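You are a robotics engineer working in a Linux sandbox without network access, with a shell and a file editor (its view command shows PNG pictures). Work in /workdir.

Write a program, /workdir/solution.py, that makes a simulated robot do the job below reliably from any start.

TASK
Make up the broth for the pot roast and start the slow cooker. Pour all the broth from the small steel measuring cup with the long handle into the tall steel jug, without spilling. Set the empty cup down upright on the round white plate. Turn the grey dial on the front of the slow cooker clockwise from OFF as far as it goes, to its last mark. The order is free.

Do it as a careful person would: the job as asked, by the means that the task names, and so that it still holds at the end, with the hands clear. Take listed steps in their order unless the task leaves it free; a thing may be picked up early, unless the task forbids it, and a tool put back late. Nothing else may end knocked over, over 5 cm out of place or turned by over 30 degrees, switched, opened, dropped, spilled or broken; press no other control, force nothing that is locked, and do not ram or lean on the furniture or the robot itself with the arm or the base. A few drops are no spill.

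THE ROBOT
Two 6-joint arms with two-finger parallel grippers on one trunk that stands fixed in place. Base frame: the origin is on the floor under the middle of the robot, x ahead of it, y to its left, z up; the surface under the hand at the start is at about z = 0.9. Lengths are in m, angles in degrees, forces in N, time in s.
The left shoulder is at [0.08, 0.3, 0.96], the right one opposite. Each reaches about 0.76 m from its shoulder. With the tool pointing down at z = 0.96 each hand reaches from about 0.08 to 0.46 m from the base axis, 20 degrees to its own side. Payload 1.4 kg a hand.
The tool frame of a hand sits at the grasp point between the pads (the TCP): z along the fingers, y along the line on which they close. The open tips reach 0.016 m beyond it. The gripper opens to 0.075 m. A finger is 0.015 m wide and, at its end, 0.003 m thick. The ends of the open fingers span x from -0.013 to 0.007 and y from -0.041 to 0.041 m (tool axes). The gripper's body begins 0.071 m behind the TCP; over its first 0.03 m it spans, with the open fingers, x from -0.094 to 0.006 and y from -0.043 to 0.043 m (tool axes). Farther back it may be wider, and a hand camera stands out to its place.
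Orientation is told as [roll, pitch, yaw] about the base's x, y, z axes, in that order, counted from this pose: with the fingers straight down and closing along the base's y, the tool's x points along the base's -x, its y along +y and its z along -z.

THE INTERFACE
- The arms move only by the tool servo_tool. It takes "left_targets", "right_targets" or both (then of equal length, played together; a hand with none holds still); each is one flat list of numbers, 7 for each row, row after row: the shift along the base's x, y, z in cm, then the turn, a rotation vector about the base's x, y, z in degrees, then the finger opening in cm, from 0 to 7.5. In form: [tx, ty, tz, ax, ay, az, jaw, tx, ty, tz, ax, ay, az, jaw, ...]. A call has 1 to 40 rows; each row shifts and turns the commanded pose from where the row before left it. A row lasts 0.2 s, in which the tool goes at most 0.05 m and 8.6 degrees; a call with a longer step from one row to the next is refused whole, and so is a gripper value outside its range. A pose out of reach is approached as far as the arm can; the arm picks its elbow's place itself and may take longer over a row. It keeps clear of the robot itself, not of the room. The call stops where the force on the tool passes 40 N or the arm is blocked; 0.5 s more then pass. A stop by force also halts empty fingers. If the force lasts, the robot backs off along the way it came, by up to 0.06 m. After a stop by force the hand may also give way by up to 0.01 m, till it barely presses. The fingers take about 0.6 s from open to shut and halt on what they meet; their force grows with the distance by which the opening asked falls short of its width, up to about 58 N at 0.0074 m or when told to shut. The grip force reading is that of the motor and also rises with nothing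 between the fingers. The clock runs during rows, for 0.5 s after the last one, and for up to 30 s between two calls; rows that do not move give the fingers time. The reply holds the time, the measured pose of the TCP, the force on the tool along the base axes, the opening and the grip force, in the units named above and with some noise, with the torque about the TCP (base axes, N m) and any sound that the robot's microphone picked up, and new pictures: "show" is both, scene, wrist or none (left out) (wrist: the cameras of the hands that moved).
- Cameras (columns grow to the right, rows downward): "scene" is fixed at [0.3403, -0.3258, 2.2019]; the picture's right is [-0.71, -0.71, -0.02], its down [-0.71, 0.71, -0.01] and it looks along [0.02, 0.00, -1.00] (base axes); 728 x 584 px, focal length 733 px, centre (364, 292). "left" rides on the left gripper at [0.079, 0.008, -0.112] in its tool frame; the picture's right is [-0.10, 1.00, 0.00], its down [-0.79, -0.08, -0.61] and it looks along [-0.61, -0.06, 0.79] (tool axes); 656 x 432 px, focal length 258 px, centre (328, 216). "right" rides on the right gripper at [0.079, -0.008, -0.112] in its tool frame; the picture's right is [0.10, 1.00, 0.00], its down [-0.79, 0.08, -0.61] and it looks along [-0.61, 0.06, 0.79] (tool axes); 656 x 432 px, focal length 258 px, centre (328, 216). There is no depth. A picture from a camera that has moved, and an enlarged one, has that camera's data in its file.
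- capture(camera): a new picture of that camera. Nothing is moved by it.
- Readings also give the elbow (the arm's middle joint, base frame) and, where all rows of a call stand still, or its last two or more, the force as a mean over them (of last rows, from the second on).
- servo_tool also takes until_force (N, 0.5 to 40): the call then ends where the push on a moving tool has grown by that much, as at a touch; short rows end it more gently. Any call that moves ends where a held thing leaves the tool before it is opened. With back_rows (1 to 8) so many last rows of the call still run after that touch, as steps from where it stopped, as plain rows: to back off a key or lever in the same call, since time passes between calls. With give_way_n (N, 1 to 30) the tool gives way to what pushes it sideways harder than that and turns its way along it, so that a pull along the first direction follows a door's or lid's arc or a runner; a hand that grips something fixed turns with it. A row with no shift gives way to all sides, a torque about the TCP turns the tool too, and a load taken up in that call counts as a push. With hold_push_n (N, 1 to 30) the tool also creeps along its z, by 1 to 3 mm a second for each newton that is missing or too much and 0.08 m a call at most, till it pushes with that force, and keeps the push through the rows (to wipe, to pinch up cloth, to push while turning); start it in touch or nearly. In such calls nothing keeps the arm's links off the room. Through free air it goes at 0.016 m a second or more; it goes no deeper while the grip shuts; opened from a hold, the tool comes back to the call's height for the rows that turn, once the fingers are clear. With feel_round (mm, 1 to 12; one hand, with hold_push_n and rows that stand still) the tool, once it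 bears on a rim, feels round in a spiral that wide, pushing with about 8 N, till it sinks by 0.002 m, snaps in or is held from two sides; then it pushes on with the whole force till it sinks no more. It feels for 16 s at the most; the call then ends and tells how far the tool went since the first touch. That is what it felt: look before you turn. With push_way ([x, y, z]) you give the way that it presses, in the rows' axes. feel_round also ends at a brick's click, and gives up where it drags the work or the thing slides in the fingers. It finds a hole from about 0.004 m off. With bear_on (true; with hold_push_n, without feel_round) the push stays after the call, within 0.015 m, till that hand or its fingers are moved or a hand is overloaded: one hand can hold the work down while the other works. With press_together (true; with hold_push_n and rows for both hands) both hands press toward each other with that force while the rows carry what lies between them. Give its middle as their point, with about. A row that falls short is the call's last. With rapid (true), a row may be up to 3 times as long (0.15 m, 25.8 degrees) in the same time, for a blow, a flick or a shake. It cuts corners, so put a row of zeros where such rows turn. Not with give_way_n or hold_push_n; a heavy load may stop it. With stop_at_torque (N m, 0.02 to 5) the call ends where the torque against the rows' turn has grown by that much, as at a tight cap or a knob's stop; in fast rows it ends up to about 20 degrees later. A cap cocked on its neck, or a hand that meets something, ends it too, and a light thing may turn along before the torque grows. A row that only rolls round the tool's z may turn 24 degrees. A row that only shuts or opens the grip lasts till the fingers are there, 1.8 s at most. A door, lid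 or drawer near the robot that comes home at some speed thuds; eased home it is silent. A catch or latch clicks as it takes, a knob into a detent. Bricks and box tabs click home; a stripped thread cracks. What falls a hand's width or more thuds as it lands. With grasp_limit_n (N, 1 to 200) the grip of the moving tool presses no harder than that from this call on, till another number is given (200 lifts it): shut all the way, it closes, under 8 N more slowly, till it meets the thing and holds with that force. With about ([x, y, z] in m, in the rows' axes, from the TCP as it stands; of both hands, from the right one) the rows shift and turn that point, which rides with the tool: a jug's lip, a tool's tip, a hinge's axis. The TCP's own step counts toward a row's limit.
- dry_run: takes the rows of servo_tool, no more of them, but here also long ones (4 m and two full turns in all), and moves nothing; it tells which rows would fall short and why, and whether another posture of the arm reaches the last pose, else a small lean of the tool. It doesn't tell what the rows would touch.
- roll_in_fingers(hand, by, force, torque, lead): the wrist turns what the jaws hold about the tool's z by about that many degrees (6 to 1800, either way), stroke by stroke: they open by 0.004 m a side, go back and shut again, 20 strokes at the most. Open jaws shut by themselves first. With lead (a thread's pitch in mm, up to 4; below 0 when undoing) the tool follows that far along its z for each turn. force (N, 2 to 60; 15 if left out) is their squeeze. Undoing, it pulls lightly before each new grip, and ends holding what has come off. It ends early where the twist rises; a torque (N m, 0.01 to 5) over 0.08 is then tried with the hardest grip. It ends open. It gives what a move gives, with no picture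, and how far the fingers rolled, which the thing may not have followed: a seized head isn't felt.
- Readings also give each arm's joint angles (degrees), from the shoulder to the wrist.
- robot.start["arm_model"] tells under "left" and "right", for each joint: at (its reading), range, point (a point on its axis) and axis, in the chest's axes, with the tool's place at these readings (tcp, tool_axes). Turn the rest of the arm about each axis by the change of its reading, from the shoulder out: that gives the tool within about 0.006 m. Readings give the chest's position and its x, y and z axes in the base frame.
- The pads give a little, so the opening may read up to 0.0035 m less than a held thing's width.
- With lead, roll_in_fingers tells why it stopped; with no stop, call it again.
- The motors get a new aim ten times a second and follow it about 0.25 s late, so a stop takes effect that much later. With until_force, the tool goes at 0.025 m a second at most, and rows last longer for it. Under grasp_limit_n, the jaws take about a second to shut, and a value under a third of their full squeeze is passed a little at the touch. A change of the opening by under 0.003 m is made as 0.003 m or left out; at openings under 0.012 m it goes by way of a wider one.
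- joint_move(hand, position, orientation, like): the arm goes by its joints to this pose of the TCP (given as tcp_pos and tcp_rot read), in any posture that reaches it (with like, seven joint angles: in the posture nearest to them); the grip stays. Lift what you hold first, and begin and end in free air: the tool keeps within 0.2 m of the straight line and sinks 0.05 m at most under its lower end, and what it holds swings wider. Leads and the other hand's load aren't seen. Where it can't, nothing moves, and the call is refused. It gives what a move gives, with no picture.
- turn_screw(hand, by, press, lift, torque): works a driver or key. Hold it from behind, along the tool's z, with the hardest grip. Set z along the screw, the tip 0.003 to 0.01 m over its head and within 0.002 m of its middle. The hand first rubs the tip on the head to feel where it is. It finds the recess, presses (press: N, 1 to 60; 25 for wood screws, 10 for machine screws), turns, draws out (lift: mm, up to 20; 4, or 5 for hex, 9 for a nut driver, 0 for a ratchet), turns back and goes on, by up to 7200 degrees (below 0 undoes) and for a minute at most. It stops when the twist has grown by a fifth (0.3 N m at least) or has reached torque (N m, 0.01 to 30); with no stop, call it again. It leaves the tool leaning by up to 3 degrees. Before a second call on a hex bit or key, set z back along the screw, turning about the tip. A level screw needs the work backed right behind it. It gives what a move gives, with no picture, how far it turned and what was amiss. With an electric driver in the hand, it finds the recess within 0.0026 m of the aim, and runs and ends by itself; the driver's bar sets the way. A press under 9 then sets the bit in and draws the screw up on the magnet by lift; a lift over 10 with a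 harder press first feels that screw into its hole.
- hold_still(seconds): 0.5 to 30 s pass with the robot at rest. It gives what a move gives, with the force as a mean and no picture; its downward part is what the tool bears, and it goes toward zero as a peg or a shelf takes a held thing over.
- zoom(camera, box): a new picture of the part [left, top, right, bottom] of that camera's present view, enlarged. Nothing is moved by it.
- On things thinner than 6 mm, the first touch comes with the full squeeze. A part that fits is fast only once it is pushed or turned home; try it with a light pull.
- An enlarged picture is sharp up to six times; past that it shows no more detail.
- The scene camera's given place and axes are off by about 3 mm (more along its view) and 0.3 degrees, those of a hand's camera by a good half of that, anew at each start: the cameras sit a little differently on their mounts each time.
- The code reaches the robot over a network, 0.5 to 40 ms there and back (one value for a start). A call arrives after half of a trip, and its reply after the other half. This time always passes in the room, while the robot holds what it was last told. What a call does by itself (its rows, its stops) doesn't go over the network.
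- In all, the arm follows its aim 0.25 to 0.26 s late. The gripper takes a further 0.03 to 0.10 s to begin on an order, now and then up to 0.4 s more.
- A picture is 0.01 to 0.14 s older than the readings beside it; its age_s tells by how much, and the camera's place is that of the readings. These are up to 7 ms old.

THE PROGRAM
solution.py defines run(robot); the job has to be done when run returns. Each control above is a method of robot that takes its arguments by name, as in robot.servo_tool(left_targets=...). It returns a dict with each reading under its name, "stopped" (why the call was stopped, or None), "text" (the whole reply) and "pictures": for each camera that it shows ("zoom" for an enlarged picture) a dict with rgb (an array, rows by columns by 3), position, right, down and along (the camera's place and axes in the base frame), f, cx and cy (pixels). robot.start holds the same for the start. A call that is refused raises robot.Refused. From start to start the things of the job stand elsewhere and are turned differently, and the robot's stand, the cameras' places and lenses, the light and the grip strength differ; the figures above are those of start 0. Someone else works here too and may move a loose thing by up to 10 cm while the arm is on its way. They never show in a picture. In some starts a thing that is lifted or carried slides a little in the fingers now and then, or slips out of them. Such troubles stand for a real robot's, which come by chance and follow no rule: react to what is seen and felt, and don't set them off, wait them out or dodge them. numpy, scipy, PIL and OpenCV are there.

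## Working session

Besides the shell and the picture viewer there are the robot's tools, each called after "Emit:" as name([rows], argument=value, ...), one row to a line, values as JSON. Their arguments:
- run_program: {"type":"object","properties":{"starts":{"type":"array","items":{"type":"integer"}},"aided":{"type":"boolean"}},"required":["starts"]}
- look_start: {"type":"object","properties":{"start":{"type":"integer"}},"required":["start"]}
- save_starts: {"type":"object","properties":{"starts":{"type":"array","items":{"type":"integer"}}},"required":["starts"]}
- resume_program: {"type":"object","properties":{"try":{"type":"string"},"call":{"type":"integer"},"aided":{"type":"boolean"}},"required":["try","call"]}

Start 0 reads:
time: 0.0
left_tcp_pos: [0.3978, 0.2993, 0.885]
left_tcp_rot: [0.1, -0.2, -0.5]
left_ft_force: [-0.5, 0.4, -0.8]
left_ft_torque: [0.0, 0.01, 0.0]
left_finger_gap: 0.0749
left_grasp_force: 0.1
left_joint angles: [0.2, 26.7, 0.0, 93.2, 59.9, 90.1, -0.3]
left_elbow: [0.199, 0.2998, 1.1959]
right_tcp_pos: [0.1593, -0.5329, 0.9795]
right_tcp_rot: [0.7, 0.2, -0.2]
right_ft_force: [0.0, 0.7, 0.4]
right_ft_torque: [-0.02, -0.03, -0.02]
right_finger_gap: 0.0749
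right_grasp_force: 0.1
right_joint angles: [-58.5, 0.9, 0.0, 103.8, 76.0, 89.8, -58.4]
right_elbow: [0.0732, -0.3209, 1.2239]
chest position: [0.0, 0.0001, 0.9599]
chest axes: [[1.0, 0.0, 0.0], [0.0, 1.0, 0.0], [0.0, 0.0, 1.0]]
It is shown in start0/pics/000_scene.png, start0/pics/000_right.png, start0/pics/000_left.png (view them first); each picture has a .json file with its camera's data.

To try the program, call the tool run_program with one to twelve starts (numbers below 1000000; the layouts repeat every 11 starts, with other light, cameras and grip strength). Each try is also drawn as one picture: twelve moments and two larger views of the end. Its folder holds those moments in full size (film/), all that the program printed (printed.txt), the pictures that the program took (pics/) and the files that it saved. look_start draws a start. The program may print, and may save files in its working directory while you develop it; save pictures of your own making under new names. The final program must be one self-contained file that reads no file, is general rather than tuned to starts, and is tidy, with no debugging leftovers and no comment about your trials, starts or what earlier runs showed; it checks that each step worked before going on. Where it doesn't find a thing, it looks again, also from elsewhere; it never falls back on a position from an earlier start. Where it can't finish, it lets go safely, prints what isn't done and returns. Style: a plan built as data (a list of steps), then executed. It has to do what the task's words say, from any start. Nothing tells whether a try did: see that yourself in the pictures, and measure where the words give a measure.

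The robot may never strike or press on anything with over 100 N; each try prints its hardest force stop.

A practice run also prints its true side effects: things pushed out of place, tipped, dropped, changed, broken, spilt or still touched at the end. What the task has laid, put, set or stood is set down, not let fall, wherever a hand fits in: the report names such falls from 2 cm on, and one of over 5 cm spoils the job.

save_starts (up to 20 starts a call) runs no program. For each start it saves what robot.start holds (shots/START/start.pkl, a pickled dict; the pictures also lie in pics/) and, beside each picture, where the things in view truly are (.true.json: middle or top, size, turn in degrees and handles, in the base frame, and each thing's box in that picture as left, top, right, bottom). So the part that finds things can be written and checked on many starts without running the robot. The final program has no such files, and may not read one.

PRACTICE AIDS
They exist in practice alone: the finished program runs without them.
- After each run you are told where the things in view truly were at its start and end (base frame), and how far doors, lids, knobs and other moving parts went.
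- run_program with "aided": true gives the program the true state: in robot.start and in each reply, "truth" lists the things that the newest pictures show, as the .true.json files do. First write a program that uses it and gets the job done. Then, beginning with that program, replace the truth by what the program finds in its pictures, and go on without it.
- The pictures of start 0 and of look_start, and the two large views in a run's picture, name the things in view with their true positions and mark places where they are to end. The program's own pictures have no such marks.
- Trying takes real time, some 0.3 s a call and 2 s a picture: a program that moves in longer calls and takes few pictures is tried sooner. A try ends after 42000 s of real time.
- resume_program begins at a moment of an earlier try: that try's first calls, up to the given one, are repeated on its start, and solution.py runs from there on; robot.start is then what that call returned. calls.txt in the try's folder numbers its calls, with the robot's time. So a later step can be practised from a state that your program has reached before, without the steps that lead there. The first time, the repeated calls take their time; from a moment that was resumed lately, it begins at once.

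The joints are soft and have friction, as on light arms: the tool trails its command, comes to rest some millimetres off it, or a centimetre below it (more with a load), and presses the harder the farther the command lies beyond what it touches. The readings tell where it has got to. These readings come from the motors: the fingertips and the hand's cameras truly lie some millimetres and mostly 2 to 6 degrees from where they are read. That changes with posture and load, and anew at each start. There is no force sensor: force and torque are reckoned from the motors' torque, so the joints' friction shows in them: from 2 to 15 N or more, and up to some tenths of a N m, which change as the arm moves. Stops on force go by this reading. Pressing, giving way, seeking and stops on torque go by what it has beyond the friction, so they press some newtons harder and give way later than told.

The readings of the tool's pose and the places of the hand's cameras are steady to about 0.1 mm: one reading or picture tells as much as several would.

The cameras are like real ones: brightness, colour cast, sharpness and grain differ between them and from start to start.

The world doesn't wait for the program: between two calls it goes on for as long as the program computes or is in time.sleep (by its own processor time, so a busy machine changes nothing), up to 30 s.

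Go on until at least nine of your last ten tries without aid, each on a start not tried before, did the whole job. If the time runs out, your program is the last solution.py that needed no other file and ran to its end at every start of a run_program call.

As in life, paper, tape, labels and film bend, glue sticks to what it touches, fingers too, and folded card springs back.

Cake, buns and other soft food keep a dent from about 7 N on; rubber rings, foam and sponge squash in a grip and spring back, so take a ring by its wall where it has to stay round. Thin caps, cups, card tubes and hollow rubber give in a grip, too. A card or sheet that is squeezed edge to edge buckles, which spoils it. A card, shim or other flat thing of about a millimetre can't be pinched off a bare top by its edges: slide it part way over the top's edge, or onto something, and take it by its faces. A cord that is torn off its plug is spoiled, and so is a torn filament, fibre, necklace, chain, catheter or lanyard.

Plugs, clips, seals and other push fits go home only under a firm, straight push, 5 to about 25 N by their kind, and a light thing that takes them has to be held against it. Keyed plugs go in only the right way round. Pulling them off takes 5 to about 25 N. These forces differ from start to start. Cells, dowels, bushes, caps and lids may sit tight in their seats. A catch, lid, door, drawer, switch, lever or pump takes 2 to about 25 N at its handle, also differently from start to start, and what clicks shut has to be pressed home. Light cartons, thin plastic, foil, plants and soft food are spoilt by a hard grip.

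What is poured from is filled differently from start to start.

```bash
cd /workdir; ls -laR . | head -50; cat start0/pics/*.json; nproc; python3 -V
```

```text
.:
total 16
drwxr-xr-x  4 agent agent 4096 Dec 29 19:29 .
drwxr-xr-x 22 root  root  4096 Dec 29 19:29 ..
drwxr-xr-x  2 agent agent 4096 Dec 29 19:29 pics
drwxr-xr-x  3 agent agent 4096 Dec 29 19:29 start0

./pics:
total 8
drwxr-xr-x 2 agent agent 4096 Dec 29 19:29 .
drwxr-xr-x 4 agent agent 4096 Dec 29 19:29 ..

./start0:
total 12
drwxr-xr-x 3 agent agent 4096 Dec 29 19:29 .
drwxr-xr-x 4 agent agent 4096 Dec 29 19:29 ..
drwxr-xr-x 2 agent agent 4096 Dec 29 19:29 pics

./start0/pics:
total 1392
drwxr-xr-x 2 agent agent   4096 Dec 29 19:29 .
drwxr-xr-x 3 agent agent   4096 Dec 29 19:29 ..
-rw-r--r-- 1 agent agent    195 Jan  1  1970 000_left.json
-rw-r--r-- 1 agent agent 381845 Jan  1  1970 000_left.png
-rw-r--r-- 1 agent agent    199 Jan  1  1970 000_right.json
-rw-r--r-- 1 agent agent 324221 Jan  1  1970 000_right.png
-rw-r--r-- 1 agent agent    201 Jan  1  1970 000_scene.json
-rw-r--r-- 1 agent agent 689564 Jan  1  1970 000_scene.png
{"position": [0.3191, 0.3076, 0.9973], "right": [0.1044, 0.9945, 0.0], "down": [0.7847, -0.0824, 0.6144], "along": [0.6111, -0.0642, -0.789], "f": 257.7, "cx": 328.0, "cy": 216.0, "age_s": 0.031}{"position": [0.0811, -0.5418, 1.0926], "right": [-0.0956, 0.9953, 0.0117], "down": [0.7899, 0.0687, 0.6094], "along": [0.6058, 0.0675, -0.7927], "f": 257.7, "cx": 328.0, "cy": 216.0, "age_s": 0.041}{"position": [0.3403, -0.3258, 2.2019], "right": [-0.707, -0.707, -0.0177], "down": [-0.7069, 0.7072, -0.0142], "along": [0.0226, 0.0025, -0.9997], "f": 733.1, "cx": 364.0, "cy": 292.0, "age_s": 0.066}2
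Python 3.13.15
```

View /workdir/start0/pics/000_scene.png

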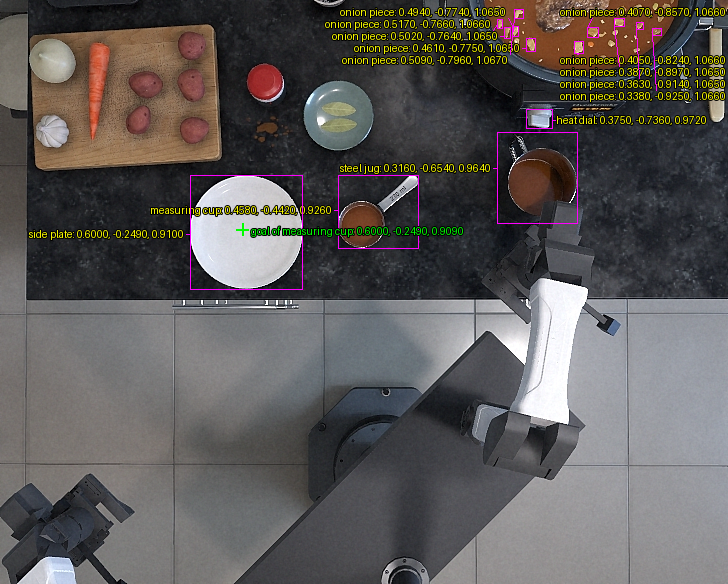

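View /workdir/start0/pics/000_right.png

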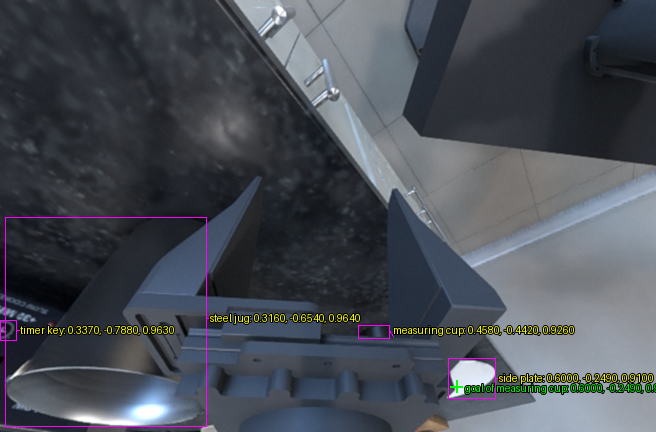

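View /workdir/start0/pics/000_left.png

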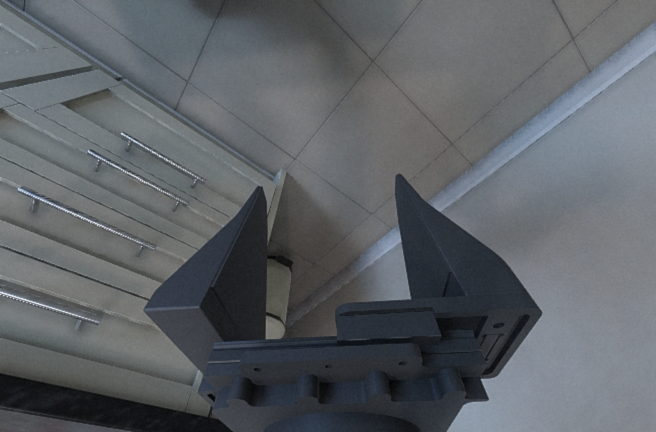

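Emit:
save_starts(starts=[0,1,2,3,4,5,6,7,8,9,10,11,12,13,14,15,16,17,18,19])

```text
shots/0: start.pkl, pics/000_scene.true.json, pics/000_right.true.json, pics/000_left.true.json
shots/1: start.pkl, pics/000_scene.true.json, pics/000_right.true.json, pics/000_left.true.json
shots/2: start.pkl, pics/000_scene.true.json, pics/000_right.true.json, pics/000_left.true.json
shots/3: start.pkl, pics/000_scene.true.json, pics/000_right.true.json, pics/000_left.true.json
shots/4: start.pkl, pics/000_scene.true.json, pics/000_right.true.json, pics/000_left.true.json
shots/5: start.pkl, pics/000_scene.true.json, pics/000_right.true.json, pics/000_left.true.json
shots/6: start.pkl, pics/000_scene.true.json, pics/000_right.true.json, pics/000_left.true.json
shots/7: start.pkl, pics/000_scene.true.json, pics/000_right.true.json, pics/000_left.true.json
shots/8: start.pkl, pics/000_scene.true.json, pics/000_right.true.json, pics/000_left.true.json
shots/9: start.pkl, pics/000_scene.true.json, pics/000_right.true.json, pics/000_left.true.json
shots/10: start.pkl, pics/000_scene.true.json, pics/000_right.true.json, pics/000_left.true.json
shots/11: start.pkl, pics/000_scene.true.json, pics/000_right.true.json, pics/000_left.true.json
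shots/12: start.pkl, pics/000_scene.true.json, pics/000_right.true.json, pics/000_left.true.json
shots/13: start.pkl, pics/000_scene.true.json, pics/000_right.true.json, pics/000_left.true.json
shots/14: start.pkl, pics/000_scene.true.json, pics/000_right.true.json, pics/000_left.true.json
shots/15: start.pkl, pics/000_scene.true.json, pics/000_right.true.json, pics/000_left.true.json
shots/16: start.pkl, pics/000_scene.true.json, pics/000_right.true.json, pics/000_left.true.json
shots/17: start.pkl, pics/000_scene.true.json, pics/000_right.true.json, pics/000_left.true.json
shots/18: start.pkl, pics/000_scene.true.json, pics/000_right.true.json, pics/000_left.true.json
shots/19: start.pkl, pics/000_scene.true.json, pics/000_right.true.json, pics/000_left.true.json
```

```bash
cd /workdir; ls shots/0 shots/0/pics; cat shots/0/pics/000_scene.true.json; python3 -c "
import pickle
s=pickle.load(open('shots/0/start.pkl','rb'))
for k,v in s.items():
    if k=='pictures':
        for c,p in v.items(): print(c,{a:(b if a!='rgb' else b.shape) for a,b in p.items()})
    else: print(k,v)
"
python3 -c "
from PIL import Image
for j in range(2):
    W=Image.new('RGB',(728*3,584*2))
    for i in range(6):
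        W.paste(Image.open(f'shots/{j*6+i}/pics/000_scene.png'),(728*(i%3),584*(i//3)))
    W.save(f'm{j}.png')
"; pip list 2>/dev/null
```

```text
shots/0:
pics
start.pkl

shots/0/pics:
000_left.json
000_left.png
000_left.true.json
000_right.json
000_right.png
000_right.true.json
000_scene.json
000_scene.png
000_scene.true.json
{"time_s": 0.0, "things": [{"name": "measuring cup", "centre": [0.458, -0.442, 0.926], "size": [0.165, 0.078, 0.052], "yaw": -95.0, "tilt": 0, "foot_top_z": [0.9, 0.952], "handles": [[0.454, -0.49, 0.95]], "box": [338, 175, 418, 248]}, {"name": "steel jug", "centre": [0.316, -0.654, 0.964], "size": [0.151, 0.107, 0.128], "yaw": 159.0, "tilt": 0, "foot_top_z": [0.9, 1.028], "handles": [[0.38, -0.679, 0.976]], "box": [497, 132, 577, 223]}, {"name": "side plate", "centre": [0.6, -0.249, 0.91], "size": [0.2, 0.197, 0.02], "yaw": 45.0, "tilt": 0, "foot_top_z": [0.9, 0.92], "box": [190, 175, 302, 289]}, {"name": "heat dial", "centre": [0.375, -0.736, 0.972], "handles": [[0.37, -0.731, 0.972]], "moves": "turns", "axis": [0.71, -0.71, 0.0], "pivot": [0.381, -0.742, 0.972], "now": -60.0, "shut_open": [-60.0, 60.0], "box": [526, 109, 552, 128]}, {"name": "timer key", "centre": [0.337, -0.788, 0.963], "handles": [[0.336, -0.787, 0.963]], "moves": "slides", "axis": [0.71, -0.71, 0.0], "now": -0.0, "shut_open": [0.0, 0.002]}, {"name": "onion piece", "centre": [0.405, -0.824, 1.066], "size": [0.027, 0.018, 0.008], "yaw": -51.0, "tilt": 11, "foot_top_z": [1.059, 1.072], "box": [574, 41, 583, 53]}, {"name": "onion piece", "centre": [0.461, -0.775, 1.065], "size": [0.031, 0.02, 0.01], "yaw": 153.0, "tilt": 3, "foot_top_z": [1.059, 1.071], "box": [526, 38, 535, 51]}, {"name": "onion piece", "centre": [0.407, -0.857, 1.066], "size": [0.016, 0.017, 0.008], "yaw": -173.0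, "tilt": 5, "foot_top_z": [1.062, 1.071], "box": [587, 27, 598, 37]}, {"name": "onion piece", "centre": [0.502, -0.764, 1.065], "size": [0.023, 0.011, 0.011], "yaw": -54.0, "tilt": 11, "foot_top_z": [1.059, 1.072], "box": [504, 27, 510, 38]}, {"name": "onion piece", "centre": [0.494, -0.774, 1.065], "size": [0.024, 0.012, 0.011], "yaw": -46.0, "tilt": 27, "foot_top_z": [1.055, 1.075], "box": [512, 26, 518, 36]}, {"name": "onion piece", "centre": [0.517, -0.766, 1.066], "size": [0.018, 0.012, 0.01], "yaw": -66.0, "tilt": 26, "foot_top_z": [1.058, 1.074], "box": [497, 19, 502, 28]}, {"name": "onion piece", "centre": [0.387, -0.897, 1.065], "size": [0.023, 0.017, 0.009], "yaw": -159.0, "tilt": 12, "foot_top_z": [1.058, 1.073], "box": [614, 18, 624, 26]}, {"name": "onion piece", "centre": [0.363, -0.914, 1.065], "size": [0.022, 0.014, 0.01], "yaw": -101.0, "tilt": 14, "foot_top_z": [1.057, 1.073], "box": [636, 22, 643, 29]}, {"name": "onion piece", "centre": [0.338, -0.925, 1.066], "size": [0.019, 0.012, 0.008], "yaw": -112.0, "tilt": 11, "foot_top_z": [1.06, 1.071], "box": [652, 28, 661, 35]}, {"name": "onion piece", "centre": [0.509, -0.796, 1.067], "size": [0.019, 0.013, 0.007], "yaw": -88.0, "tilt": 5, "foot_top_z": [1.062, 1.071], "box": [514, 9, 523, 18]}]}stopped None
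text time: 0.0
left_tcp_pos: [0.3978, 0.2993, 0.885]
left_tcp_rot: [0.1, -0.2, -0.5]
left_ft_force: [-0.5, 0.4, -0.8]
left_ft_torque: [0.0, 0.01, 0.0]
left_finger_gap: 0.0749
left_grasp_force: 0.1
left_joint angles: [0.2, 26.7, 0.0, 93.2, 59.9, 90.1, -0.3]
left_elbow: [0.199, 0.2998, 1.1959]
right_tcp_pos: [0.1593, -0.5329, 0.9795]
right_tcp_rot: [0.7, 0.2, -0.2]
right_ft_force: [0.0, 0.7, 0.4]
right_ft_torque: [-0.02, -0.03, -0.02]
right_finger_gap: 0.0749
right_grasp_force: 0.1
right_joint angles: [-58.5, 0.9, 0.0, 103.8, 76.0, 89.8, -58.4]
right_elbow: [0.0732, -0.3209, 1.2239]
chest position: [0.0, 0.0001, 0.9599]
chest axes: [[1.0, 0.0, 0.0], [0.0, 1.0, 0.0], [0.0, 0.0, 1.0]]
time 0.0
left_tcp_pos [0.3978, 0.2993, 0.885]
left_tcp_rot [0.1, -0.2, -0.5]
left_ft_force [-0.5, 0.4, -0.8]
left_ft_torque [0.0, 0.01, 0.0]
left_finger_gap 0.0749
left_grasp_force 0.1
left_joint angles [0.2, 26.7, 0.0, 93.2, 59.9, 90.1, -0.3]
left_elbow [0.199, 0.2998, 1.1959]
right_tcp_pos [0.1593, -0.5329, 0.9795]
right_tcp_rot [0.7, 0.2, -0.2]
right_ft_force [0.0, 0.7, 0.4]
right_ft_torque [-0.02, -0.03, -0.02]
right_finger_gap 0.0749
right_grasp_force 0.1
right_joint angles [-58.5, 0.9, 0.0, 103.8, 76.0, 89.8, -58.4]
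right_elbow [0.0732, -0.3209, 1.2239]
chest position [0.0, 0.0001, 0.9599]
chest axes [[1.0, 0.0, 0.0], [0.0, 1.0, 0.0], [0.0, 0.0, 1.0]]
scene {'position': array([ 0.3403, -0.3258,  2.2019]), 'right': array([-0.707 , -0.707 , -0.0177]), 'down': array([-0.7069,  0.7072, -0.0142]), 'along': array([ 0.0226,  0.0025, -0.9997]), 'f': 733.1, 'cx': 364.0, 'cy': 292.0, 'age_s': 0.066, 'rgb': (584, 728, 3)}
right {'position': array([ 0.0811, -0.5418,  1.0926]), 'right': array([-0.0956,  0.9953,  0.0117]), 'down': array([0.7899, 0.0687, 0.6094]), 'along': array([ 0.6058,  0.0675, -0.7927]), 'f': 257.7, 'cx': 328.0, 'cy': 216.0, 'age_s': 0.041, 'rgb': (432, 656, 3)}
left {'position': array([0.3191, 0.3076, 0.9973]), 'right': array([0.1044, 0.9945, 0.    ]), 'down': array([ 0.7847, -0.0824,  0.6144]), 'along': array([ 0.6111, -0.0642, -0.789 ]), 'f': 257.7, 'cx': 328.0, 'cy': 216.0, 'age_s': 0.031, 'rgb': (432, 656, 3)}
arm_model {'left': {'at': [0.18, 26.73, 0.0, 93.22, 59.86, 90.08, -0.27], 'range': [[-148.0, 173.0], [-88.0, 118.0], [0.0, 0.0], [2.0, 175.0], [-88.0, 88.0], [2.0, 178.0], [-118.0, 118.0]], 'point': [[0.06, 0.3, -0.0409], [0.08, 0.2999, 0.0], [0.08, 0.2999, 0.0], [0.1987, 0.2995, 0.2358], [0.441, 0.2988, 0.1655], [0.4807, 0.2987, 0.0916], [0.4413, 0.2988, 0.0562]], 'axis': [[0.0, 0.0, -1.0], [0.0031, 1.0, 0.0], [0.0, 0.0, 0.0], [0.0031, 1.0, 0.0], [0.0031, 1.0, 0.0], [1.0, -0.0031, 0.0034], [-0.0034, -0.0014, 1.0]], 'slides': [False, False, False, False, False, False, False], 'tcp': [0.3978, 0.2994, -0.075], 'tool_axes': [[-1.0, 0.0079, -0.0034], [0.0079, 1.0, 0.0014], [0.0034, 0.0014, -1.0]]}, 'right': {'at': [-58.51, 0.94, 0.0, 103.81, 76.0, 89.82, -58.35], 'range': [[-148.0, 173.0], [-88.0, 118.0], [0.0, 0.0], [2.0, 175.0], [-88.0, 88.0], [2.0, 178.0], [-118.0, 118.0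]], 'point': [[0.06, -0.3, -0.0409], [0.0705, -0.317, 0.0], [0.0705, -0.317, 0.0], [0.0727, -0.3207, 0.264], [0.2045, -0.5358, 0.2596], [0.2246, -0.5687, 0.1851], [0.2038, -0.5346, 0.1503]], 'axis': [[0.0, 0.0, 1.0], [0.8527, 0.5223, 0.0], [0.0, 0.0, 0.0], [0.8527, 0.5223, 0.0], [0.8527, 0.5223, 0.0], [-0.5223, 0.8527, 0.013], [-0.004, 0.0128, -0.9999]], 'slides': [False, False, False, False, False, False, False], 'tcp': [0.1593, -0.5328, 0.0195], 'tool_axes': [[-1.0, 0.0028, 0.0041], [0.0028, 0.9999, 0.0128], [-0.004, 0.0128, -0.9999]]}}
```

View /workdir/m0.png

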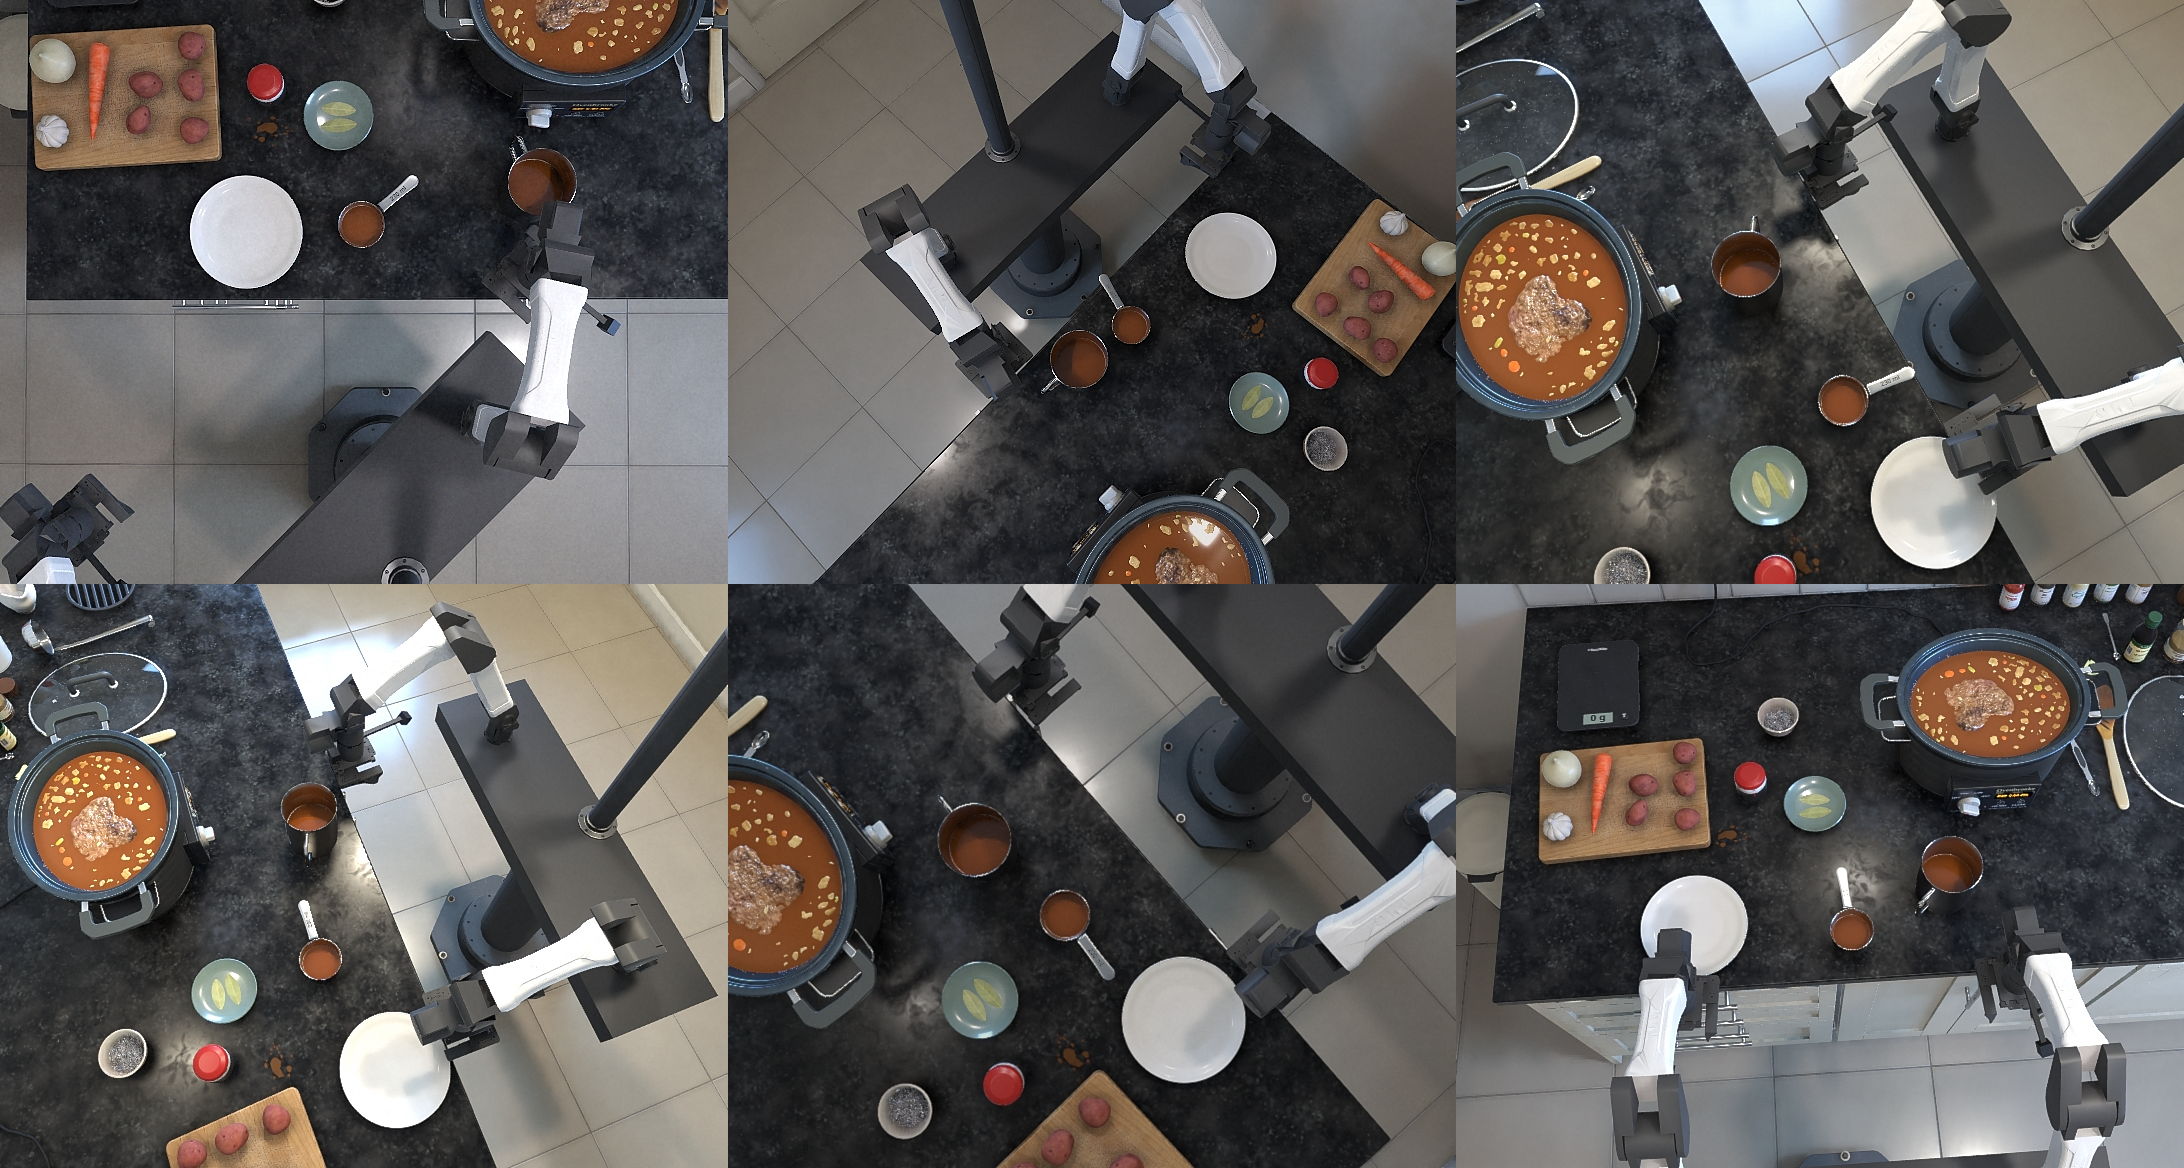

